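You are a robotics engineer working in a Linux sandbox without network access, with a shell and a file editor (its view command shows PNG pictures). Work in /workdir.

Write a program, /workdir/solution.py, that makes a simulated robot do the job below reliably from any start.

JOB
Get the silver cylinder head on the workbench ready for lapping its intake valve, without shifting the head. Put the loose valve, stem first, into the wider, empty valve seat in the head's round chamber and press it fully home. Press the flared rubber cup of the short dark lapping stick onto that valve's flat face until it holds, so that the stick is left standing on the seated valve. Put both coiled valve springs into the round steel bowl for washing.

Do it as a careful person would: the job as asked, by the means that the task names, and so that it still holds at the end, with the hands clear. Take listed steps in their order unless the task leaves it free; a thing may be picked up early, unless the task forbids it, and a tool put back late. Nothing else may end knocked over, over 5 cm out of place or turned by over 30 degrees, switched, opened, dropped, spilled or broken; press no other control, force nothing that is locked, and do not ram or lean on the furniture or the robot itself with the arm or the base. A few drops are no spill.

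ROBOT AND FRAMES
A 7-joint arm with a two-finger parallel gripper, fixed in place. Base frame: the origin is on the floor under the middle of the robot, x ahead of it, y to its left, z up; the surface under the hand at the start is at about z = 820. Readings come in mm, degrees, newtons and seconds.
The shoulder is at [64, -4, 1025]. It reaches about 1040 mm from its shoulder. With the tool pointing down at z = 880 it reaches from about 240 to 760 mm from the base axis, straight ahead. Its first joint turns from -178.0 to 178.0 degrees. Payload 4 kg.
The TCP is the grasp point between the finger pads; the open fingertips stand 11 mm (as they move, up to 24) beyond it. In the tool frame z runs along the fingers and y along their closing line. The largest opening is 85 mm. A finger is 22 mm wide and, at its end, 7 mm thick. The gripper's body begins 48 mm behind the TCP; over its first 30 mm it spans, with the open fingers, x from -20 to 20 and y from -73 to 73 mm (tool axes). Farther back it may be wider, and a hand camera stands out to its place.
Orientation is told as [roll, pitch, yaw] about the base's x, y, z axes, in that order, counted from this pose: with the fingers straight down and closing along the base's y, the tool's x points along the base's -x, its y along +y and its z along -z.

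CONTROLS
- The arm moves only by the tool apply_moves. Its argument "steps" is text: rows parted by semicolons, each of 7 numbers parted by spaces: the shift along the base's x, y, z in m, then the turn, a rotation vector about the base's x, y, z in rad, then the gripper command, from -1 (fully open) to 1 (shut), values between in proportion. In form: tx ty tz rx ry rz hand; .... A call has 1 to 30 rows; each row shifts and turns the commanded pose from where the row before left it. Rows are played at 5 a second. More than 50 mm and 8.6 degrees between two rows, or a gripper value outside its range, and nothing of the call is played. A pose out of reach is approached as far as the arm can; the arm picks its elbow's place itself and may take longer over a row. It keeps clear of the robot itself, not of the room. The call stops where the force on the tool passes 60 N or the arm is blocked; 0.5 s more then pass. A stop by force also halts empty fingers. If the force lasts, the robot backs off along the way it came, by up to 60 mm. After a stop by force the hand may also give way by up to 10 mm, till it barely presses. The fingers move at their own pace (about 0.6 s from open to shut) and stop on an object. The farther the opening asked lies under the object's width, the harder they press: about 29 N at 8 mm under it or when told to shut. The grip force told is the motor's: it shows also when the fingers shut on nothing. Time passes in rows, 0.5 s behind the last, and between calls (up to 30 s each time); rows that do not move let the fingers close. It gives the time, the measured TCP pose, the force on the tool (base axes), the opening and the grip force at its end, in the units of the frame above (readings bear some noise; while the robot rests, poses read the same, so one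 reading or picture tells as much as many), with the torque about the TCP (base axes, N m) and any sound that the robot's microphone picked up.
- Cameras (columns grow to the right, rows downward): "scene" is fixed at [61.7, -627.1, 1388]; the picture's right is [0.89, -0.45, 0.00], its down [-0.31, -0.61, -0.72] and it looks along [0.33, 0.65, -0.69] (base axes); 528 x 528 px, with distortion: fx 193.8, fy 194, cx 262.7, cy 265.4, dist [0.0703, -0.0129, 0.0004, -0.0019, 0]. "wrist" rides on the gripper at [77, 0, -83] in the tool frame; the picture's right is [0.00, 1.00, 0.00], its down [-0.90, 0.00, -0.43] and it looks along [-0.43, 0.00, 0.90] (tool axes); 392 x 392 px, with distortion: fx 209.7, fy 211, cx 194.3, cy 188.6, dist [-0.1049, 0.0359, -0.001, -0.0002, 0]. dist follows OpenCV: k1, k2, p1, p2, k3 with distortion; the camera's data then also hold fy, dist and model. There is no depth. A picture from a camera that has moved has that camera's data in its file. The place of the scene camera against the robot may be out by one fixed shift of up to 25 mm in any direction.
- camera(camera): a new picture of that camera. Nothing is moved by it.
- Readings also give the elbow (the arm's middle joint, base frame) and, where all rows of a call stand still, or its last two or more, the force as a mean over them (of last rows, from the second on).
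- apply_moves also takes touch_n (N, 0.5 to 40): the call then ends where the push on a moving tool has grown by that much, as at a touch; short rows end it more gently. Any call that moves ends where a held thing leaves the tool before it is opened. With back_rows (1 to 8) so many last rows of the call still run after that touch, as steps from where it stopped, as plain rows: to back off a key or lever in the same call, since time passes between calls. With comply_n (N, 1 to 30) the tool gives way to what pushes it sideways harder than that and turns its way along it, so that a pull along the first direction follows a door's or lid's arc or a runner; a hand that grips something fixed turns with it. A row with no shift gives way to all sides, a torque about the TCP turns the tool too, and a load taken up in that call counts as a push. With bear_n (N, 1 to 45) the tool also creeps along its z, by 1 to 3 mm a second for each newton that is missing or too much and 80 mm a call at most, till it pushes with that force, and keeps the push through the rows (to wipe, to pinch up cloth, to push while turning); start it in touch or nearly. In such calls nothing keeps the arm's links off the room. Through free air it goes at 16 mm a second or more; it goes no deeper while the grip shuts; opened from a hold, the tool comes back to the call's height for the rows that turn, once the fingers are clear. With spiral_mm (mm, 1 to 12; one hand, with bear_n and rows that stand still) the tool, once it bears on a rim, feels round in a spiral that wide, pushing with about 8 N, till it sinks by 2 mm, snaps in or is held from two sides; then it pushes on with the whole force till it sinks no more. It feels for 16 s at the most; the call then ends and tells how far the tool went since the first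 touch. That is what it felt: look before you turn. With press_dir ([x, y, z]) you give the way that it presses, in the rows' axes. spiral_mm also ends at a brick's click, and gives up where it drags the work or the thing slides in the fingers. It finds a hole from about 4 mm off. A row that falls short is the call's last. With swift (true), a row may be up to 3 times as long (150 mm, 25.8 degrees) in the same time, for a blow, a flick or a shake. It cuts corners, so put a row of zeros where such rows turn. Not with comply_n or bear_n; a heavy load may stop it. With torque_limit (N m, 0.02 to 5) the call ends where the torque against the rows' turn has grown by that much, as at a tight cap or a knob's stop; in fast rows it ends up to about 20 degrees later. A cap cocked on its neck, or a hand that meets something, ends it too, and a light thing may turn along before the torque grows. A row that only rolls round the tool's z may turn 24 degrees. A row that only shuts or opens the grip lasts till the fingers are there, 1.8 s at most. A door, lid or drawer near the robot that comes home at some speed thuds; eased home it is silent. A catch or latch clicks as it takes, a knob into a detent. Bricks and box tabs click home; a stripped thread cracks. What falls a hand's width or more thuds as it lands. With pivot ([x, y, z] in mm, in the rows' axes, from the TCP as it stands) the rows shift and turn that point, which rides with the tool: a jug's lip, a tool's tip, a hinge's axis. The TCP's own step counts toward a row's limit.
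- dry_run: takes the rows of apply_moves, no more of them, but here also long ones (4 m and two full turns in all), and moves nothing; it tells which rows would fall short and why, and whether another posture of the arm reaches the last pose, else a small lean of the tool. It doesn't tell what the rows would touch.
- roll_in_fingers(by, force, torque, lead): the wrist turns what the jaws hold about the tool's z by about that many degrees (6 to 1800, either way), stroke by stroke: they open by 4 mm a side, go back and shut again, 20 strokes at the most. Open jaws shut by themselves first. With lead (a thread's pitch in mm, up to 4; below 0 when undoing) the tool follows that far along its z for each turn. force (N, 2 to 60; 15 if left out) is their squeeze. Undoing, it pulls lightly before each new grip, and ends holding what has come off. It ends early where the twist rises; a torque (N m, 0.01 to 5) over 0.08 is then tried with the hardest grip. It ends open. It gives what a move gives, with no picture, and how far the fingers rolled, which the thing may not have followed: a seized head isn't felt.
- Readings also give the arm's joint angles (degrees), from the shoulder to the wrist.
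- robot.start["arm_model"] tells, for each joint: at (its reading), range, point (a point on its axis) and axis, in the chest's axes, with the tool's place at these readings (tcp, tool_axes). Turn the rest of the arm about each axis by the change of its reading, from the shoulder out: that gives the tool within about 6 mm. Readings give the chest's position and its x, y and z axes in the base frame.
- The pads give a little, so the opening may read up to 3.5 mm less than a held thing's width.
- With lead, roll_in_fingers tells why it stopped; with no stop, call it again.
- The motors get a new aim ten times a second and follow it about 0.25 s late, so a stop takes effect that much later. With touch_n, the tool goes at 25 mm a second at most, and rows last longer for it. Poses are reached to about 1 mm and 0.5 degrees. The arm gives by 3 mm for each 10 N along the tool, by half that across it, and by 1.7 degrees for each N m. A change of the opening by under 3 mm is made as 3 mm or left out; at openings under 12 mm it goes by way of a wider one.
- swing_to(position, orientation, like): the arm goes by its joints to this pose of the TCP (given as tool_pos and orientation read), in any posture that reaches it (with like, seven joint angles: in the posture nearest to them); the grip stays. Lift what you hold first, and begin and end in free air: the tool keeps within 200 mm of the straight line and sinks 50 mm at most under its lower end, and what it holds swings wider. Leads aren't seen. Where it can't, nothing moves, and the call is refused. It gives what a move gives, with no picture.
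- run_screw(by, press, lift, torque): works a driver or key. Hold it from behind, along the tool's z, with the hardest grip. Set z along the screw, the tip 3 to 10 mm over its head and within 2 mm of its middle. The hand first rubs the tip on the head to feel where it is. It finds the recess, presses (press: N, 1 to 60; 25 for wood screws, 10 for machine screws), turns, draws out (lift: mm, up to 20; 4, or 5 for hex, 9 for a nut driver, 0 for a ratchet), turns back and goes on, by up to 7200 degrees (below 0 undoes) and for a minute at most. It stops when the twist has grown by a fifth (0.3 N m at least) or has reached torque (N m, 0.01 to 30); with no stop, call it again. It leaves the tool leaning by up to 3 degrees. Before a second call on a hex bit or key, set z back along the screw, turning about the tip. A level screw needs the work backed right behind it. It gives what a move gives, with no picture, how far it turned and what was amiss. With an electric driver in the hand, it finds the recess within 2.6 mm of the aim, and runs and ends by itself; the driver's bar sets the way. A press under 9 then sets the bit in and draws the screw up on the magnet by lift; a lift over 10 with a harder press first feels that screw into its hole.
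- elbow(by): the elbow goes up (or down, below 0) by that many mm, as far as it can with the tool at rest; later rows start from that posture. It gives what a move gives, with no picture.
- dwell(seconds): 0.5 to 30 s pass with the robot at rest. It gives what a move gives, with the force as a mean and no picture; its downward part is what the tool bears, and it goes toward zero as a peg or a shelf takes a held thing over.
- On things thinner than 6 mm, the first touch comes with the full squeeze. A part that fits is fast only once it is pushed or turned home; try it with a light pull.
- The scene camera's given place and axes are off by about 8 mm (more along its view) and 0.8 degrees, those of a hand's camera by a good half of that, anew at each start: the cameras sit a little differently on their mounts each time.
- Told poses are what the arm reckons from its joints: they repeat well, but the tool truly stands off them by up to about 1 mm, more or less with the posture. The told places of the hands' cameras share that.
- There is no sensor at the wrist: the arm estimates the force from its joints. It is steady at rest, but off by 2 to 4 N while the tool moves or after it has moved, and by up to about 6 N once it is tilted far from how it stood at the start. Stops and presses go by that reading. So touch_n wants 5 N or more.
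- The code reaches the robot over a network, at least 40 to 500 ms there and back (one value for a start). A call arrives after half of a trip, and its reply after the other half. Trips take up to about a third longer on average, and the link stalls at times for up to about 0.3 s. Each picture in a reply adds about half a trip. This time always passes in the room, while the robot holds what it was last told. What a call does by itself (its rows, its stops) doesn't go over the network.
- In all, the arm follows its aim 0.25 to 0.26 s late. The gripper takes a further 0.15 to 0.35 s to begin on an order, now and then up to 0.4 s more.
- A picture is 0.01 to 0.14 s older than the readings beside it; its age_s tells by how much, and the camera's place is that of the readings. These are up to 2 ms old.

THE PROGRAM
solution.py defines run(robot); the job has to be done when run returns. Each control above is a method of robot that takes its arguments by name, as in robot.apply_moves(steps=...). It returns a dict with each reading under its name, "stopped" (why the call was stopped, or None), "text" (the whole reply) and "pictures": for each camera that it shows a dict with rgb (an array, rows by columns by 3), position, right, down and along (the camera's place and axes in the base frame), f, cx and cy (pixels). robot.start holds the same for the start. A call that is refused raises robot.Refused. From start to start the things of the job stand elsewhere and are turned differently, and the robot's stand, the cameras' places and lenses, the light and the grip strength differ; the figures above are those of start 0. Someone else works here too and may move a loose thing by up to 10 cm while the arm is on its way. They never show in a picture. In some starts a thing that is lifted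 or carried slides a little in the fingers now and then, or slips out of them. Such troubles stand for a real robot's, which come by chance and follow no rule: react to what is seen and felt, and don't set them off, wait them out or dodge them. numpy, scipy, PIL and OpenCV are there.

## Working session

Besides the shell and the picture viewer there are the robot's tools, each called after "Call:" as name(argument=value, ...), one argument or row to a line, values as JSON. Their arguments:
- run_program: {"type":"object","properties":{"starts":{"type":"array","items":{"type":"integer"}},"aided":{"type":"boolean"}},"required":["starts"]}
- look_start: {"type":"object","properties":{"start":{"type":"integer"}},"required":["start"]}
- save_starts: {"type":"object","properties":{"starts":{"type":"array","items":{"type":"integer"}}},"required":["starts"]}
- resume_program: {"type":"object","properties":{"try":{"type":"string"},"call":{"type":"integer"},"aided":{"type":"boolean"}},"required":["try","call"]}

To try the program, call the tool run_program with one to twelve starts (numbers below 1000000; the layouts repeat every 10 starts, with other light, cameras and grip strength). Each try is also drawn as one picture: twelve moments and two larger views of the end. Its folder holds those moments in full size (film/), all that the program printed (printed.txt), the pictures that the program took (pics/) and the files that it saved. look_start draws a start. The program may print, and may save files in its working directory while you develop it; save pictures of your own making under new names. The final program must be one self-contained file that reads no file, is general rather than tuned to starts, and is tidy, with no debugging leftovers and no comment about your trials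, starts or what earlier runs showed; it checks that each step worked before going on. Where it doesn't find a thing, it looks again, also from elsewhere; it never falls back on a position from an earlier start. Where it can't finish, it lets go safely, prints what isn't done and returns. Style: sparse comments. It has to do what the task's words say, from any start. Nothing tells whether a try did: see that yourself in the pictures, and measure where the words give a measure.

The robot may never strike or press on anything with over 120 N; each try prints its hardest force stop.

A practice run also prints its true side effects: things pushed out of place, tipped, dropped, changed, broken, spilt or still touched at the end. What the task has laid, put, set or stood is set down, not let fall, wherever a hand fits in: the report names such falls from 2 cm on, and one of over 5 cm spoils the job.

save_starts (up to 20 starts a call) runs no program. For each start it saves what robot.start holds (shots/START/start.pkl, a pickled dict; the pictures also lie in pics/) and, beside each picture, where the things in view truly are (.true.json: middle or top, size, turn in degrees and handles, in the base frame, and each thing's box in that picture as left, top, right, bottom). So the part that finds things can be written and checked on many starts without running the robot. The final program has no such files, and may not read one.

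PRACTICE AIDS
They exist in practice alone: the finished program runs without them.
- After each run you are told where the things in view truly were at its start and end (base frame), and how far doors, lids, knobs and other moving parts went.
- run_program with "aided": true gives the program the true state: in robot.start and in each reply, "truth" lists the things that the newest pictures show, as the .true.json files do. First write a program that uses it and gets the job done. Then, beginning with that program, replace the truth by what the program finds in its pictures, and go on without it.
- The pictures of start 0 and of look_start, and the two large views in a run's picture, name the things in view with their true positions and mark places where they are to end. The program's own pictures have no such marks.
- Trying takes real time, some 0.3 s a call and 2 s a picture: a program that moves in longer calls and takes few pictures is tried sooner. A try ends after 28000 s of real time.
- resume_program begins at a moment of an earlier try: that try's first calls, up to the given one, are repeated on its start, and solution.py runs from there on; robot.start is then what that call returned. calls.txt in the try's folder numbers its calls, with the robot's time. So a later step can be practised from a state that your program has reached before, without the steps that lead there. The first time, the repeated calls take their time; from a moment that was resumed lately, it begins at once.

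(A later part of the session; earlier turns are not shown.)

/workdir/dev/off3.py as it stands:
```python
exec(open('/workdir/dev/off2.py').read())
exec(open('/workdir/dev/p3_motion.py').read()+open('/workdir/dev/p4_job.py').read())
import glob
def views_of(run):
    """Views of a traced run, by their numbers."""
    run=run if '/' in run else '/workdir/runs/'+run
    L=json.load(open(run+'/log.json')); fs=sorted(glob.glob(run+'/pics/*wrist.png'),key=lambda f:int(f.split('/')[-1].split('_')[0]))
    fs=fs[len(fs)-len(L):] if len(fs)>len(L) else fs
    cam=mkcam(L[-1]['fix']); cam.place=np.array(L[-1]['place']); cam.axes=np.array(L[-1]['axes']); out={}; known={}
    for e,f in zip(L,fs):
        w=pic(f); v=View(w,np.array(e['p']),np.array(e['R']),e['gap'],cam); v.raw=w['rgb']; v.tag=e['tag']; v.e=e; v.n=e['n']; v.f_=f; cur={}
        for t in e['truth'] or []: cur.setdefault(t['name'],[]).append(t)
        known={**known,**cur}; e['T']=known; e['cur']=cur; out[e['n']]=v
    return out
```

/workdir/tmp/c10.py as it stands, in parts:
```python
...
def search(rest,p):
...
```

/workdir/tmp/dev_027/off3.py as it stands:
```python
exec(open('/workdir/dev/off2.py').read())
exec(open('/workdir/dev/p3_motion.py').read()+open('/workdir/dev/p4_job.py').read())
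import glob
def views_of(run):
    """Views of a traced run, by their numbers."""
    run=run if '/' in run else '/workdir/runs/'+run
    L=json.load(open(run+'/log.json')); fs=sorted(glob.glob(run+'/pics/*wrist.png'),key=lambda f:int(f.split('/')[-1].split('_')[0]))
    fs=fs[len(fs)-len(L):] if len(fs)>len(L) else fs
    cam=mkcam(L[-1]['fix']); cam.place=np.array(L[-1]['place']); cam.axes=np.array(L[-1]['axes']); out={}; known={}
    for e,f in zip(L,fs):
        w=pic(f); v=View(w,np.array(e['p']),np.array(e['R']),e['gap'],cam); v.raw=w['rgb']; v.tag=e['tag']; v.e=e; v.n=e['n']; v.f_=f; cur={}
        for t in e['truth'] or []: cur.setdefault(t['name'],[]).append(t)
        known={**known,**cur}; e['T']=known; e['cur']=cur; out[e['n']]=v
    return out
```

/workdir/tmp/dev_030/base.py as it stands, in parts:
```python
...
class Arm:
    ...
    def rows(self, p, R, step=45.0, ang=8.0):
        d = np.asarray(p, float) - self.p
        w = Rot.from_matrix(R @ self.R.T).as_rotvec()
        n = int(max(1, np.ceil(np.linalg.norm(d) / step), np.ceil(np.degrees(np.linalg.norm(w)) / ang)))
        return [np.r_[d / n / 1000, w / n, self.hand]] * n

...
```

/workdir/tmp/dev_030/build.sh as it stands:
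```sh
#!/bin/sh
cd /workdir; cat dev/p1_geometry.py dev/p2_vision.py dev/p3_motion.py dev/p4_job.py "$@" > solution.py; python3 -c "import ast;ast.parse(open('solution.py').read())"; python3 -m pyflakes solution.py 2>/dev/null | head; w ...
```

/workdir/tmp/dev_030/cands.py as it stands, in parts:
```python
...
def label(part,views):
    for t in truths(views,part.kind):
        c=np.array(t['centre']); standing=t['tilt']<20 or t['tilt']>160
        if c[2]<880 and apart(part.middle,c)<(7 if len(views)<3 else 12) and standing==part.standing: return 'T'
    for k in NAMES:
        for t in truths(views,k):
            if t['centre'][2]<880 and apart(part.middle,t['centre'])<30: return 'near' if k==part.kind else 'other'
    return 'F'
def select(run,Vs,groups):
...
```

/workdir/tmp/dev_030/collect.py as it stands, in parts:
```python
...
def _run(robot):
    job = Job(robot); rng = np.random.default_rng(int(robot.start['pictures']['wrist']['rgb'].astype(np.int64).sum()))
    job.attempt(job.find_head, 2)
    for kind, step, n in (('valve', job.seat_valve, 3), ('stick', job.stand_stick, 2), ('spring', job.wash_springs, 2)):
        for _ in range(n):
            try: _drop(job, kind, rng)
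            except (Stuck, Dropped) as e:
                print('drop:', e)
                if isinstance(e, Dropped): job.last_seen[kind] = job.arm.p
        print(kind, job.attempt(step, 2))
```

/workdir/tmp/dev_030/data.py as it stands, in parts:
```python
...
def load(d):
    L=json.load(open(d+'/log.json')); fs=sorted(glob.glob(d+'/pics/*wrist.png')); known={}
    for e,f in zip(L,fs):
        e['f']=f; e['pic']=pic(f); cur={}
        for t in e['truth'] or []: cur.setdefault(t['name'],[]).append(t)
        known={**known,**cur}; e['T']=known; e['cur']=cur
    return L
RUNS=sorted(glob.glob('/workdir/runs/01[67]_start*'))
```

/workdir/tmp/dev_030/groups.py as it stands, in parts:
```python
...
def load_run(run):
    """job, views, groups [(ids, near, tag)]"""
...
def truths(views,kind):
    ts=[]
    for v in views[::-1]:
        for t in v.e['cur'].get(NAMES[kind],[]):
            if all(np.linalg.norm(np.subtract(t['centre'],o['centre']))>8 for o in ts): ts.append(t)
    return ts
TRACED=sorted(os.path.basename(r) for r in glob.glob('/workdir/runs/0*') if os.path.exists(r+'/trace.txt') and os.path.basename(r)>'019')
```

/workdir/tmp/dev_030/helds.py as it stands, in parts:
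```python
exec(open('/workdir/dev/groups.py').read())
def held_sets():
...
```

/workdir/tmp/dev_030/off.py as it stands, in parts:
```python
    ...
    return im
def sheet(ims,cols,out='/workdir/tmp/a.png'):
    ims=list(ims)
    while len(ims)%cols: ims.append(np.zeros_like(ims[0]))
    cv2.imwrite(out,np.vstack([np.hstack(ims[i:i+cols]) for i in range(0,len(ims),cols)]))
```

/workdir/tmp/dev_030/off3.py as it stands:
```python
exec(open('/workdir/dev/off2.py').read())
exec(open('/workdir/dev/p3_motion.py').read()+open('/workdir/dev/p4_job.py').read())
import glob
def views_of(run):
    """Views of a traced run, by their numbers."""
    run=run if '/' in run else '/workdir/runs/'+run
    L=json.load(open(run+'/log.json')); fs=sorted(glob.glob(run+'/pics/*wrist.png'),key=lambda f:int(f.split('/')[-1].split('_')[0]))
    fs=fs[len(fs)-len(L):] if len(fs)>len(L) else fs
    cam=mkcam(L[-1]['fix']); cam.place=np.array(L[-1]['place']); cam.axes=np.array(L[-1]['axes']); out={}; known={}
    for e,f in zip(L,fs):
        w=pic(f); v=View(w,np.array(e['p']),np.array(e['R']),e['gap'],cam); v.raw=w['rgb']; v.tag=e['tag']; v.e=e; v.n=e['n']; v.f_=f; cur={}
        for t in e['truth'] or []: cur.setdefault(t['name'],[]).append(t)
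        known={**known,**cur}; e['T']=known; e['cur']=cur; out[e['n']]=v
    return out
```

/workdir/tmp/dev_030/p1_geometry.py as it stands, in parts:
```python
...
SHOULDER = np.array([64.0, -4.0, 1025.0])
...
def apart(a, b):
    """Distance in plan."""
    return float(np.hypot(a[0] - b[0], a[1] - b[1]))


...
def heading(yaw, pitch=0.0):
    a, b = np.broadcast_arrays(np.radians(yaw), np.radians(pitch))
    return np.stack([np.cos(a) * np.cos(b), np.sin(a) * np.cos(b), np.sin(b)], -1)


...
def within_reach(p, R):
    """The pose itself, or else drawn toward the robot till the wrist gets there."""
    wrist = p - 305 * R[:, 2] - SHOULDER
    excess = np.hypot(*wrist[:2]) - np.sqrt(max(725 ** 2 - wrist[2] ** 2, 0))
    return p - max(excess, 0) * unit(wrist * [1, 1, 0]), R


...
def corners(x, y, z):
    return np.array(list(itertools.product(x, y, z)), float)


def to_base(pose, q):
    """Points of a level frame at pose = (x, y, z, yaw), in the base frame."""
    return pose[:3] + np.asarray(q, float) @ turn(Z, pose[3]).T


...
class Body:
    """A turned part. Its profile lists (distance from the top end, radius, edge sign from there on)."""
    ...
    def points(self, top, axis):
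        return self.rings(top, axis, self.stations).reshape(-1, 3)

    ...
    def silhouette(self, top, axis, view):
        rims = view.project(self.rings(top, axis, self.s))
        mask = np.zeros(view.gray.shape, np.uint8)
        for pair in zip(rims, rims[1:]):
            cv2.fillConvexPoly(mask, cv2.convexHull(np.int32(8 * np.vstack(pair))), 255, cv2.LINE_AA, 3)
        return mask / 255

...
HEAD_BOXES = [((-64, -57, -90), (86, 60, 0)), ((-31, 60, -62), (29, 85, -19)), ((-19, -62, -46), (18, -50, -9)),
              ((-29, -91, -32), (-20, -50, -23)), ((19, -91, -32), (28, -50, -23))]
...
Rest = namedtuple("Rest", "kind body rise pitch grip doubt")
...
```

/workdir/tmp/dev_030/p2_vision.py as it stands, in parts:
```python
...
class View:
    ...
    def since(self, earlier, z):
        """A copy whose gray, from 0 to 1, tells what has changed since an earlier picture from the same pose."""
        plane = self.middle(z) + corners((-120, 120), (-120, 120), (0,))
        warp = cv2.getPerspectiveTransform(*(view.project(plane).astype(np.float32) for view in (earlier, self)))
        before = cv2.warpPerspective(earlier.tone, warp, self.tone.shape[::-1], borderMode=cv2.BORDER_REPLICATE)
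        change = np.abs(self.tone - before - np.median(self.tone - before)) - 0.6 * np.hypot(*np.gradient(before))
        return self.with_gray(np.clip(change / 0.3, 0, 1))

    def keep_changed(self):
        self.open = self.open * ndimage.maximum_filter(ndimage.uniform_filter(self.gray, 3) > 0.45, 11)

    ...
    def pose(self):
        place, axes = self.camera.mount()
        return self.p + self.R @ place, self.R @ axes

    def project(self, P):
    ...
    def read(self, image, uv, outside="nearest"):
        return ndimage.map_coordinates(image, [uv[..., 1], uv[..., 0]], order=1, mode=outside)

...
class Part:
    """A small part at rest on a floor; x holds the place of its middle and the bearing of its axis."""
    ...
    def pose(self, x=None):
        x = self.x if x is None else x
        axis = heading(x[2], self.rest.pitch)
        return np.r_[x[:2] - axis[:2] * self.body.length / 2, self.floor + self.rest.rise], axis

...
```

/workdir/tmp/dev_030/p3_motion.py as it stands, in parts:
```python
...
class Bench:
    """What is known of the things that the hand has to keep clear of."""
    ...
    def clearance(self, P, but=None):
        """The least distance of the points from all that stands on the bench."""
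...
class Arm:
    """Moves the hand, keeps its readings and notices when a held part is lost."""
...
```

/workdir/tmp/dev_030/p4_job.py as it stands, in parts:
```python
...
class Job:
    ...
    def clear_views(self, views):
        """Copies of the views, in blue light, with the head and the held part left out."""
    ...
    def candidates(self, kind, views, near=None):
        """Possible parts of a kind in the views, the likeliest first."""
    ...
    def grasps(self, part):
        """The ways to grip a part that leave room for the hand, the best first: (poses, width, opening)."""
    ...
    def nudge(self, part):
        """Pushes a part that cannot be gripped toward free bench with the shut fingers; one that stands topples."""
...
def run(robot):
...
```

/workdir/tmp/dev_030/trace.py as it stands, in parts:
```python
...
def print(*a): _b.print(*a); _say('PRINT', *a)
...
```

```bash
cd /workdir; awk '/FORCED DROP spring/{f=1} f' runs/030_start216/trace.txt | grep "candidates spring\|FORCED\|!!" | cut -c1-330 | head -14; grep -h -A1 "= on_head -> \[\]" runs/0*/trace.txt | grep candidates | cut -c1-300
```

```text
 516.2   FORCED DROP spring [369.20, -373.00, 929.20]
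 538.8    = candidates spring [V54, V55] [ 332.74 -169.58  878.71   -0.  ] -> [<spring/S [ 462.  -331.2  837.7    0. ] -0.09 err[92.  40.8 -0.3]>, <spring/L0 [ 311.8 -230.1  830.   159.2] -0.12 err[-58.2 141.9  -8. ]>, <spring/L0 [ 278.  -137.1  830.    59.3] -0.18 err[-92.  234.9  -8. ]>]
 548.6     = candidates spring [V56, V57] [ 369.2  -373.    839.71] -> [<spring/S [ 378.5 -535.6  839.7    0. ] 0.46 err[ 0.5 -0.6 -0.3]>, <spring/S [ 364.  -371.6  837.7    0. ] -0.15 err[-6.   0.4 -0.3]>, <spring/S [ 369.2 -520.2  839.7    0. ] -0.21 err[-8.8 14.8 -0.3]>]
 560.6      = candidates spring [V58, V59] [ 378.49 -535.56  839.71] -> [<spring/S [ 378.2 -535.5  839.7    0. ] 0.42 err[ 0.2 -0.5 -0.3]>, <spring/S [ 367.3 -374.7  837.7    0. ] -0.12 err[-2.7 -2.7 -0.3]>, <spring/S [ 256.3 -633.7  837.7    0. ] -0.15 err[-121.7  -98.7   -2.3]>]
 602.7    = candidates spring [V62, V63] [ 332.97 -169.58  878.71   -0.  ] -> [<spring/S [ 348.5 -180.6  841.7    0. ] 0.19 err[-2.5 -0.6 -0.3]>, <spring/S [ 462.2 -330.7  837.7    0. ] -0.10 err[92.2 41.3 -0.3]>, <spring/L0 [ 320.3 -232.7  830.   169.2] -0.10 err[-30.7 -52.7 -12. ]>]
 613.2     = candidates spring [V64, V65] [ 378.23 -535.48  839.71] -> [<spring/S [ 367.3 -375.   837.7    0. ] -0.11 err[-2.7 -3.  -0.3]>, <spring/S [ 255.5 -633.9  837.7    0. ] -0.15 err[-114.5 -261.9   -0.3]>, <spring/S [ 307.3 -428.5  837.7    0. ] -0.24 err[-62.7 -56.5  -0.3]>]
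 643.4    = candidates spring [V66, V67, V68, V69, V70, V71] -> [<spring/S [ 351.2 -180.7  841.7    0. ] 0.32 err[ 0.2 -0.7 -0.3]>, <spring/S [ 369.5 -372.5  837.7    0. ] -0.01 err[-0.5 -0.5 -0.3]>, <spring/S [ 339.7 -163.   841.7    0. ] -0.09 err[-11.3  17.   -0.3]>]
 672.9     = candidates spring [V73, V74] [ 369.51 -372.54  839.71] -> [<spring/S [ 361.6 -371.6  837.7    0. ] -0.22 err[-8.4  0.4 -0.3]>, <spring/L0 [ 366.2 -410.   832.     6.4] -0.28 err[ -3.8 -38.   -6. ]>, <spring/L0 [ 315.  -512.   830.    96.5] -0.33 err[ -55. -140.   -8.]>]
 672.9    = candidates spring [V1, V2, V3, V4, V5, V10] -> [<spring/S [ 390.6 -571.1  839.7    0. ] 0.32 err[  20.6 -199.1    1.7]>, <spring/S [ 378.5 -535.8  839.7    0. ] 0.29 err[   8.5 -163.8    1.7]>, <spring/S [ 117.3 -235.4  837.7    0. ] -0.14 err[-233.7  -55.4   -4.3]>]
 694.5     = candidates spring [V75, V76] [ 390.55 -571.06  839.71] -> [<spring/S [ 358.8 -615.9  839.7    0. ] -0.09 err[ -11.2 -243.9    1.7]>, <spring/S [ 432.3 -608.5  839.7    0. ] -0.20 err[  62.3 -236.5    1.7]>, <spring/S [ 414.3 -610.2  839.7    0. ] -0.22 err[  44.3 -238.2    1.7]>]
 706.0     = candidates spring [V77, V78] [ 378.52 -535.77  839.71] -> [<spring/S [ 368.7 -375.7  837.7    0. ] -0.10 err[-1.3 -3.7 -0.3]>, <spring/S [ 256.1 -634.4  837.7    0. ] -0.14 err[-113.9 -262.4   -0.3]>, <spring/S [ 304.8 -433.1  837.7    0. ] -0.22 err[-65.2 -61.1  -0.3]>]
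 724.8    = candidates spring [V79, V80, V81, V82] -> [<spring/S [ 351.7 -180.7  841.7    0. ] 0.37 err[ 0.7 -0.7 -0.3]>, <spring/S [ 390.4 -451.3  839.7    0. ] -0.08 err[ 20.4 -79.3   1.7]>, <spring/S [ 116.3 -233.5  837.7    0. ] -0.13 err[-234.7  -53.5   -4.3]>]
 737.9     = candidates spring [V83, V84] [ 390.36 -451.33  839.71] -> [<spring/S [ 369.9 -370.6  837.7    0. ] -0.17 err[-0.1  1.4 -0.3]>, <spring/S [ 424.6 -407.2  839.7    0. ] -0.22 err[ 54.6 -35.2   1.7]>, <spring/S [ 353.  -385.   837.7    0. ] -0.27 err[-17.  -13.   -0.3]>]
 750.1     = candidates spring [V85, V86] [ 116.32 -233.54  839.71] -> [<spring/S [  18.5 -268.5  837.7    0. ] -0.16 err[-332.5  -88.5   -4.3]>, <spring/S [  -1.4 -294.4  837.7    0. ] -0.17 err[-352.4 -114.4   -4.3]>, <spring/S [  88.3 -326.9  837.7    0. ] -0.20 err[-281.7   45.1   -0.3]>]
 180.1    = candidates valve [V25, V26, V27, V28, V29, V30] -> [<valve/L-8 [ 329.1 -248.9  827.3  169.9] -0.07 err[-0.9  1.1 -0.7]>]
 735.0    = candidates spring [V82, V83, V84, V85, V86, V87] -> [<spring/L0 [ 375.3 -117.3  834.1  158.9] 0.25 err[0.3 0.7 0.1]>, <spring/S [ 121.4 -251.9  837.8    0. ] -0.13 err[-253.6 -133.9    3.8]>]
 427.9    = candidates stick [V51, V52, V53, V54, V55, V56] -> [<stick/L2 [ 285.2 -148.2  825.9   38.3] -0.12 err[-256.8 -417.2 -109.1]>, <stick/L2 [ 251.3 -183.4  825.9   23.8] -0.17 err[-290.7 -452.4 -109.1]>, <stick/L2 [453.3  84.2 825.9  42.2] -0.18 err[ -88.7 -184.8 -109.1]>]
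 662.0    = candidates stick [V90, V91, V92, V93, V94, V95] -> [<stick/L2 [447.9 170.7 825.9 -66.5] -0.16 err[ -94.1  -98.3 -109.1]>, <stick/L2 [ 476.3 -252.   825.9  -14. ] -0.20 err[ -65.7 -521.  -109.1]>, <stick/L2 [381.1 355.6 825.9 -66.4] -0.46 err[-160.9   86.6 -109.1]>]
 265.8    = candidates valve [V35, V36, V37, V38, V39, V40] -> [<valve/L-8 [604.6 192.1 827.6  21.8] 0.04 err[-20.4  -8.9  -0.4]>, <valve/L-8 [ 336.9 -379.1  827.6  -40.4] -0.03 err[-288.1 -580.1   -0.4]>, <valve/L-8 [ 383.4 -286.6  827.6  -37.9] -0.07 err[-241.6 -487.6   -0.4]>]
 596.2    = candidates valve [V80, V81, V82, V83, V84, V85] -> [<valve/L-8 [ 435.8 -327.2  827.6  -38.5] 0.22 err[-189.2 -528.2   -0.4]>, <valve/L-8 [ 624.3  201.6  827.6 -150.8] 0.01 err[-0.7  0.6 -0.4]>, <valve/L-8 [ 359.  -396.2  827.6  -40.2] -0.11 err[-266.  -597.2   -0.4]>]
 739.1    = candidates spring [V72, V73, V74, V75, V76, V77] -> [<spring/S [458.6 161.3 842.    0. ] 0.38 err[-0.4  0.3  0. ]>, <spring/L0 [ 332.7 -360.5  830.3  141. ] -0.02 err[-417.3 -303.5   -9.7]>, <spring/S [422.1 353.2 838.    0. ] -0.11 err[-36.9 192.2  -4. ]>]
 572.8    = candidates spring [V55, V56, V57, V58, V59, V60] -> [<spring/S [ 441.9 -589.2  839.8    0. ] 0.41 err[-0.1  0.8 -0.2]>, <spring/L0 [ 306.6 -173.3  834.1  129.2] 0.29 err[-0.4  0.7  0.1]>, <spring/S [ 442.1 -572.2  839.8    0. ] 0.07 err[ 0.1 17.8 -0.2]>]
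 208.5    = candidates valve [V22, V23, V24, V25, V26, V27] -> [<valve/L-8 [446.  292.7 827.3 -86.1] -0.04 err[ 1.  -0.3  0.3]>, <valve/L-8 [ 408.7 -324.2  827.3  -47.6] -0.15 err[ -36.3 -617.2    0.3]>, <valve/S [288.2 -33.4 853.9   0. ] -0.17 err[-156.8 -326.4   26.9]>]
 489.7    = candidates valve [V60, V61, V62, V63, V64, V65] -> [<valve/L-8 [445.8 292.8 827.3 -85.9] -0.02 err[ 0.8 -0.2  0.3]>, <valve/L-8 [ 434.8 -290.2  827.3  145.9] -0.05 err[ -10.2 -583.2    0.3]>, <valve/S [715.8 -94.5 855.9   0. ] -0.07 err[ 270.8 -387.5   28.9]>]
 809.1    = candidates valve [V102, V103, V104, V105, V106, V107] -> [<valve/S [ 729.7 -107.5  855.9    0. ] 0.08 err[ 284.7 -400.5   28.9]>, <valve/S [719.2 -91.8 855.9   0. ] -0.02 err[ 274.2 -384.8   28.9]>, <valve/L-8 [445.9 292.9 827.3 -86.5] -0.05 err[ 0.9 -0.1  0.3]>]
1103.5    = candidates valve [V144, V145, V146, V147, V148, V149] -> [<valve/S [265.8  28.9 853.9   0. ] -0.02 err[-179.2 -264.1   26.9]>, <valve/L-8 [445.9 292.5 827.3 -86.6] -0.05 err[ 0.9 -0.5  0.3]>, <valve/S [336.3 397.1 853.9   0. ] -0.06 err[-108.7  104.1   26.9]>]
 236.8    = candidates valve [V22, V23, V24, V25, V26, V27] -> [<valve/L-8 [341.6 391.1 827.3 112.8] -0.14 err[-164.4  183.1    0.3]>, <valve/S [344.7 377.5 853.9   0. ] -0.19 err[-161.3  169.5   26.9]>]
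 522.7    = candidates valve [V62, V63, V64, V65, V66, V67] -> []
 774.4    = candidates valve [V100, V101, V102, V103, V104, V105] -> [<valve/S [335.9 399.3 853.9   0. ] -0.15 err[-170.1  191.3   26.9]>, <valve/S [681.3 -78.9 855.9   0. ] -0.50 err[ 175.3 -286.9   28.9]>]
1038.6    = candidates valve [V140, V141, V142, V143, V144, V145] -> [<valve/S [335.  397.  853.9   0. ] -0.05 err[-171.   189.    26.9]>, <valve/L-8 [ 249.  -232.5  827.3 -126.3] -0.17 err[-257.  -440.5    0.3]>, <valve/S [350.8 361.6 853.9   0. ] -0.20 err[-155.2  153.6   26.9]>]
 572.3    = candidates spring [V52, V53, V54, V55, V56, V57] -> [<spring/S [ 335.1 -173.2  842.1    0. ] 0.36 err[0.1 0.8 0.1]>, <spring/S [ 394.  -532.1  840.1    0. ] -0.13 err[ 4.  37.9  0.1]>, <spring/S [454.6   5.7 838.1   0. ] -0.18 err[119.6 179.7  -3.9]>]
 719.5    = candidates spring [V61, V62, V63, V64, V65, V66] -> [<spring/S [ 377.5 -534.8  839.8    0. ] 0.46 err[-0.5  0.2 -0.2]>, <spring/L0 [ 374.5 -556.5  832.1   82. ] -0.07 err[ -3.5 -21.5  -7.9]>, <spring/L0 [ 303.2 -213.   834.1  114.1] -0.08 err[0.2 0.  0.1]>]
 165.7    = candidates valve [V19, V20, V21, V22, V23, V24] -> [<valve/S [ 410.3 -367.8  853.7    0. ] -0.04 err[ 1.3 -0.8 -0.3]>, <valve/L-8 [ 402.8 -421.7  829.1   82. ] -0.08 err[ -6.2 -54.7 -24.9]>]
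 643.4    = candidates spring [V66, V67, V68, V69, V70, V71] -> [<spring/S [ 351.2 -180.7  841.7    0. ] 0.32 err[ 0.2 -0.7 -0.3]>, <spring/S [ 369.5 -372.5  837.7    0. ] -0.01 err[-0.5 -0.5 -0.3]>, <spring/S [ 339.7 -163.   841.7    0. ] -0.09 err[-11.3  17.   -0.3]>]
 865.6    = candidates spring [V99, V100, V101, V102, V103, V104] -> [<spring/S [ 351.5 -180.2  841.7    0. ] 0.32 err[ 0.5 -0.2 -0.3]>, <spring/S [ 370.  -371.8  837.7    0. ] -0.02 err[-0.   0.2 -0.3]>, <spring/S [ 368.6 -175.7  841.7    0. ] -0.13 err[17.6  4.3 -0.3]>]
1080.8    = candidates spring [V132, V133, V134, V135, V136, V137] -> [<spring/S [ 351.5 -180.3  841.7    0. ] 0.33 err[ 0.5 -0.3 -0.3]>, <spring/S [ 370.1 -371.7  837.7    0. ] -0.03 err[ 0.1  0.3 -0.3]>, <spring/S [ 340.5 -163.6  841.7    0. ] -0.16 err[-10.5  16.4  -0.3]>]
 613.0    = candidates spring [V51, V52, V53, V54, V55, V56] -> [<spring/S [ 294.2 -315.2  841.8    0. ] 0.44 err[ 0.2 -0.2 -0.2]>, <spring/S [ 277.7 -313.6  841.8    0. ] -0.12 err[-16.3   1.4  -0.2]>]
```

```bash
cd /workdir; cat > tmp/z1.py <<'E'
exec(open('/workdir/dev/groups.py').read())
job,Vs,groups=load_run('030_start216')
ims=[];rows=[]
for chan in ('rgb','blue'):
  ims=[]
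  for n in (56,57,64,65,73,74,83,84):
    v=Vs[n]; uv=v.project(np.array([370,-372,838.]))
    src=np.asarray(v.raw)[...,::-1] if chan=='rgb' else np.repeat(np.clip(v.rgb[...,2:]*2,0,255),3,2).astype(np.uint8)
    c=cv2.getRectSubPix(np.ascontiguousarray(src),(60,60),tuple(map(float,uv)))
    ims.append(cv2.resize(c,(180,180),interpolation=cv2.INTER_CUBIC))
  rows.append(np.hstack(ims))
cv2.imwrite('/workdir/tmp/a.png',np.vstack(rows))
E
python3 tmp/z1.py
```

```text
(no output)
```

View /workdir/tmp/a.png

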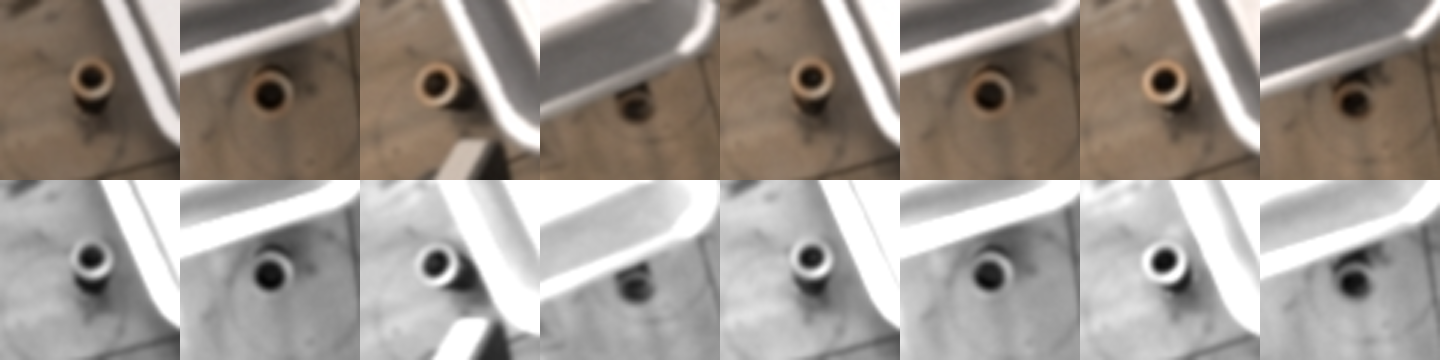

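```bash
cd /workdir; nproc; cat dev/cands.py | head -50; ls -t tmp/*.py | head -12
```

```text
2
exec(open('/workdir/dev/groups.py').read())
from multiprocessing import Pool
def label(part,views):
    for t in truths(views,part.kind):
        c=np.array(t['centre']); standing=t['tilt']<20 or t['tilt']>160
        if c[2]<880 and apart(part.middle,c)<(7 if len(views)<3 else 12) and standing==part.standing: return 'T'
    for k in NAMES:
        for t in truths(views,k):
            if t['centre'][2]<880 and apart(part.middle,t['centre'])<30: return 'near' if k==part.kind else 'other'
    return 'F'
def select(run,Vs,groups):
    seen=[];out={}
    for ids,near in groups.items():
        views=[Vs[i] for i in ids]
        if len(ids)<2: continue
        key=(None if near is None else tuple(np.round(near[:2]/25)),len(ids),tuple(np.round(views[0].p/40)),tuple(sorted(tuple(np.round(np.array(t['centre'])/10)) for k in NAMES for t in truths(views,k))))
        if key in seen: continue
        seen.append(key); out[ids]=near
    if run<'022' or run=='022_start50': out=dict(list(out.items())[:12])
    return out
def work(run):
    cv2.setNumThreads(1)
    job,Vs,groups=load_run(run); out=[]
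    for ids,near in select(run,Vs,groups).items():
        views=job.clear_views([Vs[i] for i in ids])
        for kind in NAMES:
            parts=job.candidates(kind,views,near)
            vis=[t for t in truths(views,kind) if t['centre'][2]<880 and (near is None or apart(t['centre'],near)<130) and any(v.shows(v.project(np.array([t['centre']])))[0] for v in views)]
            out.append(dict(run=run,ids=ids,near=near,kind=kind,vis=vis,parts=[dict(rest=RESTS.index(p.rest),x=p.x,floor=p.floor,score=p.score,label=label(p,views)) for p in parts]))
    return out
if __name__=='__main__':
    with Pool(2) as P: res=P.map(work,[r for r in TRACED if r>='021'][::-1],1)
    pickle.dump(sum(res,[]),open('/workdir/tmp/cands.pkl','wb'))
tmp/z1.py
tmp/sf.py
tmp/st.py
tmp/cal4.py
tmp/cal3.py
tmp/cal2.py
tmp/cal.py
tmp/g156.py
tmp/r6.py
tmp/e6.py
tmp/r7.py
tmp/e5.py
```

```bash
cd /workdir; cat > tmp/z2.py <<'E'
exec(open('/workdir/dev/cands.py').read().split('def work')[0])
import sys
BORE=Body([(0,6,1),(0.1,6,1),(0.2,9.7,0),(4,9.7,1),(36,9.7,1)],face=1)
NEW=Rest('spring',BORE,36,-90,10,0.5)
def work(run):
    global RESTS
    cv2.setNumThreads(1)
    try: job,Vs,groups=load_run(run)
    except Exception as e: return []
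    job.failed=[]; out=[]
    RESTS=[NEW]
    for ids,near in list(select(run,Vs,groups).items())[:14]:
        views=job.clear_views([Vs[i] for i in ids])
        for p in job.candidates('spring',views,near):
            ts=truths(views,'spring'); e=min((p.middle-t['centre'] for t in ts),key=np.linalg.norm) if ts else np.zeros(3)
            out.append(dict(run=run,ids=ids,x=p.x,floor=p.floor-job.bench.z,score=p.score,label=label(p,views),err=e))
    return out
if __name__=='__main__':
    with Pool(2) as P: res=P.map(work,[r for r in TRACED if r>='024'][::-1],1)
    pickle.dump(sum(res,[]),open('/workdir/tmp/bore.pkl','wb'))
E
time timeout 570 python3 tmp/z2.py; python3 - <<'E'
import pickle,numpy as np
np.set_printoptions(precision=1,suppress=True)
R=pickle.load(open('/workdir/tmp/bore.pkl','rb'))
for fl in (0,2,4):
  for wide in (False,True):
    r=[a for a in R if round(a['floor'])==fl and (len(a['ids'])>2)==wide]
    T=np.array([a['score'] for a in r if a['label']=='T'])
    print('floor',fl,'wide',wide,'T',len(T),np.percentile(T,[0,10,50,90]).round(2).tolist() if len(T) else '')
    if fl==0: print('   T:',[(a['run'][-3:],round(a['score'],2),a['err'][:2].round(1).tolist()) for a in r if a['label']=='T'])
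    print('   F:',[(a['run'][:3]+a['run'][9:],a['ids'][0],a['label'],a['x'][:2].round().tolist(),round(a['score'],2)) for a in sorted(r,key=lambda a:-a['score']) if a['label']!='T'][:6])
E
```

```text
floor 0 wide False T 2 [-0.02, -0.01, 0.03, 0.06]
   T: [('216', np.float64(0.07), [-1.4, -0.5]), ('216', np.float64(-0.02), [-0.8, -2.4])]
   F: [('024103', 18, 'other', [801.0, 335.0], np.float64(0.1)), ('025134', 19, 'other', [702.0, -330.0], np.float64(0.1)), ('024101', 17, 'other', [765.0, 297.0], np.float64(0.1)), ('029178', 20, 'other', [699.0, -329.0], np.float64(0.1)), ('030217', 28, 'other', [701.0, -381.0], np.float64(0.09)), ('029174', 43, 'other', [701.0, -330.0], np.float64(0.09))]
floor 0 wide True T 0 
   T: []
   F: [('030212', 41, 'other', [765.0, 297.0], np.float64(0.03)), ('030211', 41, 'other', [766.0, 297.0], np.float64(0.03)), ('029177', 1, 'F', [116.0, -256.0], np.float64(-0.01)), ('030212', 41, 'F', [294.0, 530.0], np.float64(-0.03)), ('030211', 34, 'other', [765.0, 297.0], np.float64(-0.03)), ('030211', 34, 'other', [440.0, 319.0], np.float64(-0.05))]
floor 2 wide False T 166 [-0.23, 0.01, 0.2, 0.25]
   F: [('029174', 36, 'F', [391.0, -450.0], np.float64(-0.02)), ('025130', 10, 'F', [391.0, -498.0], np.float64(-0.04)), ('030173', 31, 'F', [665.0, 29.0], np.float64(-0.05)), ('029170', 13, 'F', [390.0, -501.0], np.float64(-0.06)), ('028168', 13, 'F', [391.0, -449.0], np.float64(-0.1)), ('026153', 16, 'F', [665.0, 29.0], np.float64(-0.1))]
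floor 2 wide True T 169 [-0.32, -0.03, 0.07, 0.25]
   F: [('028161', 23, 'near', [673.0, -67.0], np.float64(0.05)), ('024108', 65, 'F', [391.0, -449.0], np.float64(-0.0)), ('028161', 38, 'near', [668.0, -83.0], np.float64(-0.04)), ('028161', 38, 'near', [701.0, -103.0], np.float64(-0.04)), ('028161', 16, 'near', [700.0, -101.0], np.float64(-0.04)), ('028161', 16, 'near', [668.0, -83.0], np.float64(-0.04))]
floor 4 wide False T 117 [-0.19, -0.05, 0.16, 0.22]
   F: [('030210', 51, 'near', [298.0, -165.0], np.float64(0.02)), ('030210', 66, 'near', [303.0, -168.0], np.float64(-0.05)), ('030210', 53, 'near', [311.0, -182.0], np.float64(-0.07)), ('030210', 66, 'near', [313.0, -182.0], np.float64(-0.09)), ('030210', 51, 'near', [313.0, -182.0], np.float64(-0.1)), ('030210', 53, 'near', [302.0, -167.0], np.float64(-0.12))]
floor 4 wide True T 2 [0.01, 0.02, 0.04, 0.07]
   F: []
real	6m36.679s
user	12m45.461s
sys	0m11.868s
```

```bash
cd /workdir; cat > tmp/z3.py <<'E'
exec(open('/workdir/dev/cands.py').read().split('def work')[0])
def change_groups(run,Vs):
    for l in open('/workdir/runs/'+run+'/trace.txt'):
        m=re.search(r' on_head (\w+) \[([V\d, ]+)\]',l)
        if m:
            ids=[int(a[1:]) for a in m[2].split(', ')]
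            while ids[-1]+1 in Vs and Vs[ids[-1]+1].tag==Vs[ids[-1]].tag: ids.append(ids[-1]+1)
            yield m[1],ids
def changes_of(job,Vs,ids):
    old=[v for v in Vs.values() if v.tag.startswith('find_head')]
    out=[]
    for i in ids:
        o=min(old,key=lambda o:np.linalg.norm(o.p-Vs[i].p)+100*np.abs(o.R-Vs[i].R).sum())
        out.append(Vs[i].since(o,job.bench.head[2]))
    return out
def evidence(part,changes):
    ins=[];outs=[]
    for v in changes:
        m=part.body.silhouette(*part.pose(),v); band=ndimage.maximum_filter(m,9)-ndimage.maximum_filter(m,3)
        if m.sum()>5 and (m*v.open).sum()>0.6*m.sum():
            ins.append((m*v.open*v.gray).sum()/(m*v.open).sum()); outs.append((band*v.open*v.gray).sum()/(band*v.open).sum())
    return np.round(ins,2),np.round(outs,2)
def work(run):
    cv2.setNumThreads(1)
    if ' on_head' not in open('/workdir/runs/'+run+'/trace.txt').read(): return []
    job,Vs,groups=load_run(run); job.failed=[]; out=[]
    for kind,ids in list(change_groups(run,Vs))[:3]:
        ch=changes_of(job,Vs,ids); plain=job.clear_views(ch)
        for a,b in zip(plain,ch): a.gray=b.gray
        for v in ch: v.keep_changed()
        for p in job.candidates(kind,job.clear_views(ch))[:4]:
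            if p.score>-0.22:
                i,o=evidence(p,plain); out.append('%s %d %s %s %s %.2f in %.2f out %.2f %s'%(run[:3]+run[9:],ids[0],kind,label(p,[Vs[i] for i in ids]),p.x[:2].round(),p.score,np.mean(i),np.mean(o),i))
    return out
if __name__=='__main__':
    with Pool(2) as P: res=P.map(work,[r for r in TRACED if r>='024'][::-1],1)
    print('\n'.join(sum(res,[])))
E
time timeout 570 python3 tmp/z3.py 2>&1 | grep -v Warn
```

```text
  return _methods._mean(a, axis=axis, dtype=dtype,
  ret = ret.dtype.type(ret / rcount)
030217 51 spring T [ 295. -315.] 0.36 in 0.96 out 0.28 [0.97 0.95]
030216 19 valve T [ 411. -367.] -0.19 in 0.73 out 0.06 [0.7  0.8  0.74 0.66]
030216 66 spring T [ 352. -181.] 0.26 in 0.95 out 0.33 [0.98 0.86 0.99 0.96]
030216 66 spring T [ 371. -371.] -0.05 in 0.81 out 0.23 [0.81 0.76 0.83 0.84]
030216 66 spring near [ 340. -164.] -0.08 in 0.32 out 0.30 [0.26 0.4  0.36 0.26]
030216 66 spring near [ 369. -179.] -0.19 in 0.51 out 0.38 [0.71 0.24 0.86 0.24]
030216 99 spring T [ 353. -180.] 0.23 in 0.94 out 0.30 [0.98 0.87 0.97 0.94]
030216 99 spring T [ 371. -370.] -0.06 in 0.80 out 0.28 [0.82 0.72 0.84 0.83]
030216 99 spring near [ 370. -175.] -0.15 in 0.44 out 0.34 [0.7  0.15 0.76 0.15]
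030215 40 stick F [ 736. -203.] -0.08 in 0.16 out 0.04 [0.01 0.01 0.01 0.01 0.89 0.01]
030215 40 stick F [ 682. -133.] -0.14 in 0.18 out 0.05 [0.01 0.01 0.67 0.01]
030215 40 stick F [ 780. -389.] -0.14 in 0.06 out 0.08 [0.01 0.01 0.05 0.18]
030215 40 stick F [ 705. -315.] -0.18 in 0.21 out 0.30 [0.06 0.09 0.07 0.05 0.78]
030215 61 spring T [ 377. -538.] 0.38 in 0.19 out 0.21 [0.13 0.25]
030215 61 spring F [ 373. -570.] -0.08 in 0.35 out 0.33 [0.39 0.32]
030215 61 spring T [ 299. -213.] -0.17 in 0.85 out 0.15 [0.74 0.95 0.92 0.78]
030214 52 spring near [ 389. -587.] 0.16 in 0.10 out 0.14 [0.05 0.15]
030214 52 spring T [ 330. -174.] 0.15 in 0.92 out 0.33 [0.99 0.95 0.99 0.74]
030214 52 spring near [ 393. -549.] -0.19 in 0.20 out 0.30 [0.16 0.23]
030214 52 spring F [ 371. -185.] -0.19 in 0.17 out 0.15 [0.07 0.05 0.13 0.43]
030212 22 valve F [342. 391.] -0.14 in 0.21 out 0.05 [0.17 0.25 0.15 0.25]
030212 22 valve F [345. 377.] -0.19 in 0.14 out 0.06 [0.1  0.15 0.12 0.19]
030212 100 valve F [336. 399.] -0.15 in 0.12 out 0.04 [0.07 0.1  0.1  0.19]
030211 22 valve T [446. 293.] -0.03 in 0.75 out 0.21 [0.72 0.78]
030211 22 valve F [ 409. -324.] -0.15 in 0.11 out 0.11 [0.11]
030211 22 valve F [288. -33.] -0.17 in 0.13 out 0.09 [0.07 0.19]
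030211 22 valve F [ 347. -332.] -0.20 in 0.21 out 0.12 [0.21]
030211 60 valve T [446. 293.] -0.01 in 0.77 out 0.21 [0.74 0.79]
030211 60 valve F [ 435. -290.] -0.05 in 0.15 out 0.10 [0.07 0.22]
030211 60 valve other [716. -95.] -0.07 in 0.10 out 0.03 [0.16 0.05 0.09]
030211 60 valve F [ 438. -337.] -0.16 in 0.10 out 0.08 [0.02 0.19]
030211 102 valve other [ 730. -108.] 0.08 in 0.13 out 0.06 [0.3  0.02 0.08]
030211 102 valve other [719. -92.] -0.02 in 0.16 out 0.09 [0.33 0.07 0.07]
030211 102 valve T [446. 293.] -0.05 in 0.73 out 0.24 [0.71 0.76]
030211 102 valve F [ 703. -125.] -0.06 in 0.09 out 0.08 [0.26 0.01 0.01]
030210 31 stick F [ 739. -249.] -0.09 in 0.14 out 0.07 [0.01 0.01 0.01 0.68 0.01]
030210 31 stick F [465. -59.] -0.14 in 0.09 out 0.09 [0.07 0.15 0.03 0.11 0.08]
030210 31 stick F [ 719. -408.] -0.15 in 0.20 out 0.17 [0.15 0.14 0.26 0.13 0.3 ]
030210 31 stick F [ 692. -242.] -0.16 in 0.17 out 0.04 [0.02 0.01 0.01 0.01 0.96 0.02]
030210 55 spring T [ 442. -585.] 0.40 in 0.94 out 0.22 [0.98 0.9 ]
030210 55 spring T [ 308. -175.] 0.17 in 0.94 out 0.23 [0.91 0.95 0.95]
030210 55 spring near [ 442. -567.] 0.10 in 0.75 out 0.31 [0.66 0.84]
030210 55 spring near [ 441. -606.] 0.10 in 0.80 out 0.25 [0.65 0.95]
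030173 72 spring T [458. 161.] 0.38 in 0.99 out 0.26 [0.99 0.98 0.98 0.99]
030173 72 spring other [658. 281.] -0.17 in nan out nan []
030173 72 spring other [684. 306.] -0.18 in 0.59 out 0.17 [0.73 0.39 0.66]
030173 72 spring F [412. 353.] -0.20 in 0.18 out 0.06 [0.09 0.2  0.28 0.13]
029173 35 valve T [625. 201.] 0.21 in 0.75 out 0.24 [0.72 0.75 0.83 0.71]
029173 35 valve F [ 336. -379.] -0.03 in 0.12 out 0.09 [0.   0.23]
029173 35 valve F [654. 218.] -0.07 in 0.54 out 0.24 [0.36 0.58 0.77 0.44]
029173 35 valve F [ 399. -299.] -0.09 in 0.22 out 0.08 [0.22]
029173 80 valve F [ 436. -327.] 0.22 in 0.11 out 0.07 [0.05 0.16]
029173 80 valve T [625. 201.] 0.16 in 0.74 out 0.23 [0.71 0.75 0.82 0.7 ]
029173 80 valve F [ 355. -394.] -0.11 in 0.09 out 0.11 [0.01 0.17]
029173 80 valve F [655. 216.] -0.15 in 0.56 out 0.23 [0.41 0.58 0.77 0.47]
028161 51 stick F [ 285. -148.] -0.12 in 0.20 out 0.12 [0.31 0.09]
028161 51 stick F [ 251. -183.] -0.17 in 0.17 out 0.11 [0.26 0.08]
028161 51 stick F [453.  84.] -0.18 in 0.11 out 0.04 [0.02 0.35 0.03 0.03]
028161 90 stick F [448. 171.] -0.16 in 0.07 out 0.04 [0.02 0.02 0.25 0.02 0.02]
028161 90 stick F [ 476. -252.] -0.20 in 0.11 out 0.05 [0.01 0.2 ]
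026157 43 stick F [466. -50.] -0.13 in 0.11 out 0.08 [0.12 0.05 0.09 0.18]
026156 22 valve F [ 114. -233.] -0.12 in 0.36 out 0.36 [0.36]
026156 22 valve F [ 160. -196.] -0.19 in 0.42 out 0.22 [0.28 0.55]
026156 42 valve other [ 373. -551.] -0.18 in 0.07 out 0.03 [0.04 0.11]
026154 32 stick F [468.   0.] -0.18 in 0.09 out 0.09 [0.03 0.07 0.13 0.11]
026154 32 stick F [ 564. -372.] -0.19 in 0.20 out 0.19 [0.13 0.12 0.17 0.2  0.38]
026153 25 valve F [340. -29.] -0.17 in 0.16 out 0.09 [0.06 0.26]
026153 25 valve F [284.  83.] -0.21 in 0.21 out 0.12 [0.33 0.23 0.07]
026153 34 valve F [372. 434.] -0.16 in 0.09 out 0.04 [0.04 0.15 0.05 0.12]
026153 34 valve F [346. -33.] -0.22 in 0.12 out 0.06 [0.02 0.23]
026153 55 stick F [273.  17.] -0.16 in 0.17 out 0.13 [0.38 0.07 0.07]
026152 21 valve F [262.  36.] -0.07 in 0.17 out 0.11 [0.45 0.05 0.02]
026152 39 stick F [258.  63.] -0.13 in 0.11 out 0.10 [0.31 0.02 0.01]
026152 39 stick F [281.  49.] -0.18 in 0.09 out 0.11 [0.25 0.02 0.01]
026152 39 stick F [270.   9.] -0.19 in 0.21 out 0.16 [0.43 0.2  0.01]
026151 39 stick F [257.  59.] -0.19 in 0.09 out 0.10 [0.24 0.02 0.01]
026150 25 valve T [ 329. -249.] -0.07 in 0.53 out 0.22 [0.69 0.46 0.61 0.38]
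026150 51 stick F [426. -39.] -0.15 in 0.12 out 0.15 [0.05 0.07 0.24 0.14]
026150 82 spring T [ 374. -116.] 0.19 in 0.90 out 0.62 [0.86 0.92 0.95 0.86]
026150 82 spring F [ 121. -252.] -0.13 in 0.63 out 0.38 [0.63]
real	2m0.728s
user	3m36.653s
sys	0m11.164s
```

```bash
cd /workdir; cat > dev/cover.py <<'E'
# where a part lying near the head can be gripped or nudged (reach by the simple model)
import sys,types,pickle
exec(''.join(open('/workdir/dev/'+f).read() for f in('p1_geometry.py','p2_vision.py','p3_motion.py','p4_job.py')))
from multiprocessing import Pool
LAY={'B':dict(head=[533,278,910,45],bowl=[393,21],tray=[679,-42,141],src=dict(stick=[764,297],valve=[688,190]),home=[577,130]),
     'C':dict(head=[568,313,910,45],bowl=[441,149],tray=[714,-7,141],src=dict(stick=[799,332],valve=[724,225]),home=[590,150]),
     'A':dict(head=[524,-230,910,0],bowl=[309,-171],tray=[390,-550,96],src=dict(stick=[700,-380],valve=[571,-403]),home=[540,-400])}
class Chosen(Exception): pass
def reach(o): return all(apart(within_reach(p,R)[0],p)<1 for p,R in o)
def mk(L):
    job=Job.__new__(Job); b=job.bench=Bench([62,-627,1388]); b.head=np.array(L['head'],float); b.bowl=np.r_[L['bowl'],879,0]; b.tray=np.r_[L['tray'][:2],864,L['tray'][2]]
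    arm=job.arm=Arm.__new__(Arm); arm.bench=b; arm.held=None; arm.opening=85.; job.failed=[]; job.last_seen={}
    job.bare_places=lambda near:np.array([[*L['home'],820.]])
    def travel(options):
        o=[o for o in options if reach(o)]; raise Chosen(o[:1])
    arm.travel=travel
    return job
def sample(a):
    name,kind,seed=a; L=LAY[name]; job=mk(L); b=job.bench; rng=np.random.default_rng(seed)
    rest=next(r for r in RESTS if r.kind==kind and r.pitch>-90)
    while True:
        t=rng.uniform(0,1); c=(1-t)*np.array(L['src'][kind])+t*b.head[:2]+rng.normal(0,45,2)
        part=Part(rest,[*c,rng.uniform(-180,180)],820)
        if b.clearance(part.points())>0: break
    b.parts=[part]
    g=[o for o in job.grasps(part) if reach(o[0])]
    if g: return a,part.x,'g',g[0]
    try: job.nudge(part)
    except Chosen as c: return a,part.x,'n' if c.args[0] else '-',c.args[0]
if __name__=='__main__':
    n=int(sys.argv[1]); cv2.setNumThreads(1)
    with Pool(2) as P: res=P.map(sample,[(l,k,s) for l in 'BCA' for k in('stick','valve') for s in range(n)],4)
    pickle.dump(res,open('/workdir/tmp/cover.pkl','wb'))
    ims=[]
    for k in('stick','valve'):
      row=[]
      for l in 'BCA':
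        r=[x for x in res if x[0][:2]==(l,k)]; print(l,k,{c:sum(x[2]==c for x in r) for c in 'gn-'})
        h=np.array(LAY[l]['head'],float); im=np.full((440,440,3),255,np.uint8); f=lambda P:np.int32(np.c_[120+(P[:,0]-h[0]),220-(P[:,1]-h[1])])
        for lo,hi in HEAD_BOXES: cv2.fillConvexPoly(im,cv2.convexHull(f(to_base(h,corners(*zip(lo,hi))))),(170,170,170))
        cv2.polylines(im,[f(SHOULDER+696*heading(np.arange(-80,80,2)))],False,(200,200,0),1)
        for a,x,c,_ in r:
            p=f(np.array([x[:2]-34*heading(x[2])[:2],x[:2]+34*heading(x[2])[:2]])); col={'g':(0,190,0),'n':(255,120,0),'-':(0,0,255)}[c]
            cv2.line(im,tuple(map(int,p[0])),tuple(map(int,p[1])),col,1 if c=='g' else 2); cv2.circle(im,tuple(map(int,p[0])),3,col,-1)
        cv2.putText(im,l+' '+k,(5,20),0,0.6,(0,0,0),1); row.append(im)
      ims.append(np.hstack(row))
    cv2.imwrite('/workdir/tmp/a.png',np.vstack(ims))
E
time OMP_NUM_THREADS=1 OPENBLAS_NUM_THREADS=1 timeout 570 python3 dev/cover.py 60
```

```text
B stick {'g': 46, 'n': 12, '-': 2}
C stick {'g': 36, 'n': 12, '-': 12}
A stick {'g': 42, 'n': 17, '-': 1}
B valve {'g': 43, 'n': 13, '-': 4}
C valve {'g': 41, 'n': 12, '-': 7}
A valve {'g': 42, 'n': 13, '-': 5}
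real	3m7.997s
user	6m12.057s
sys	0m0.139s
```

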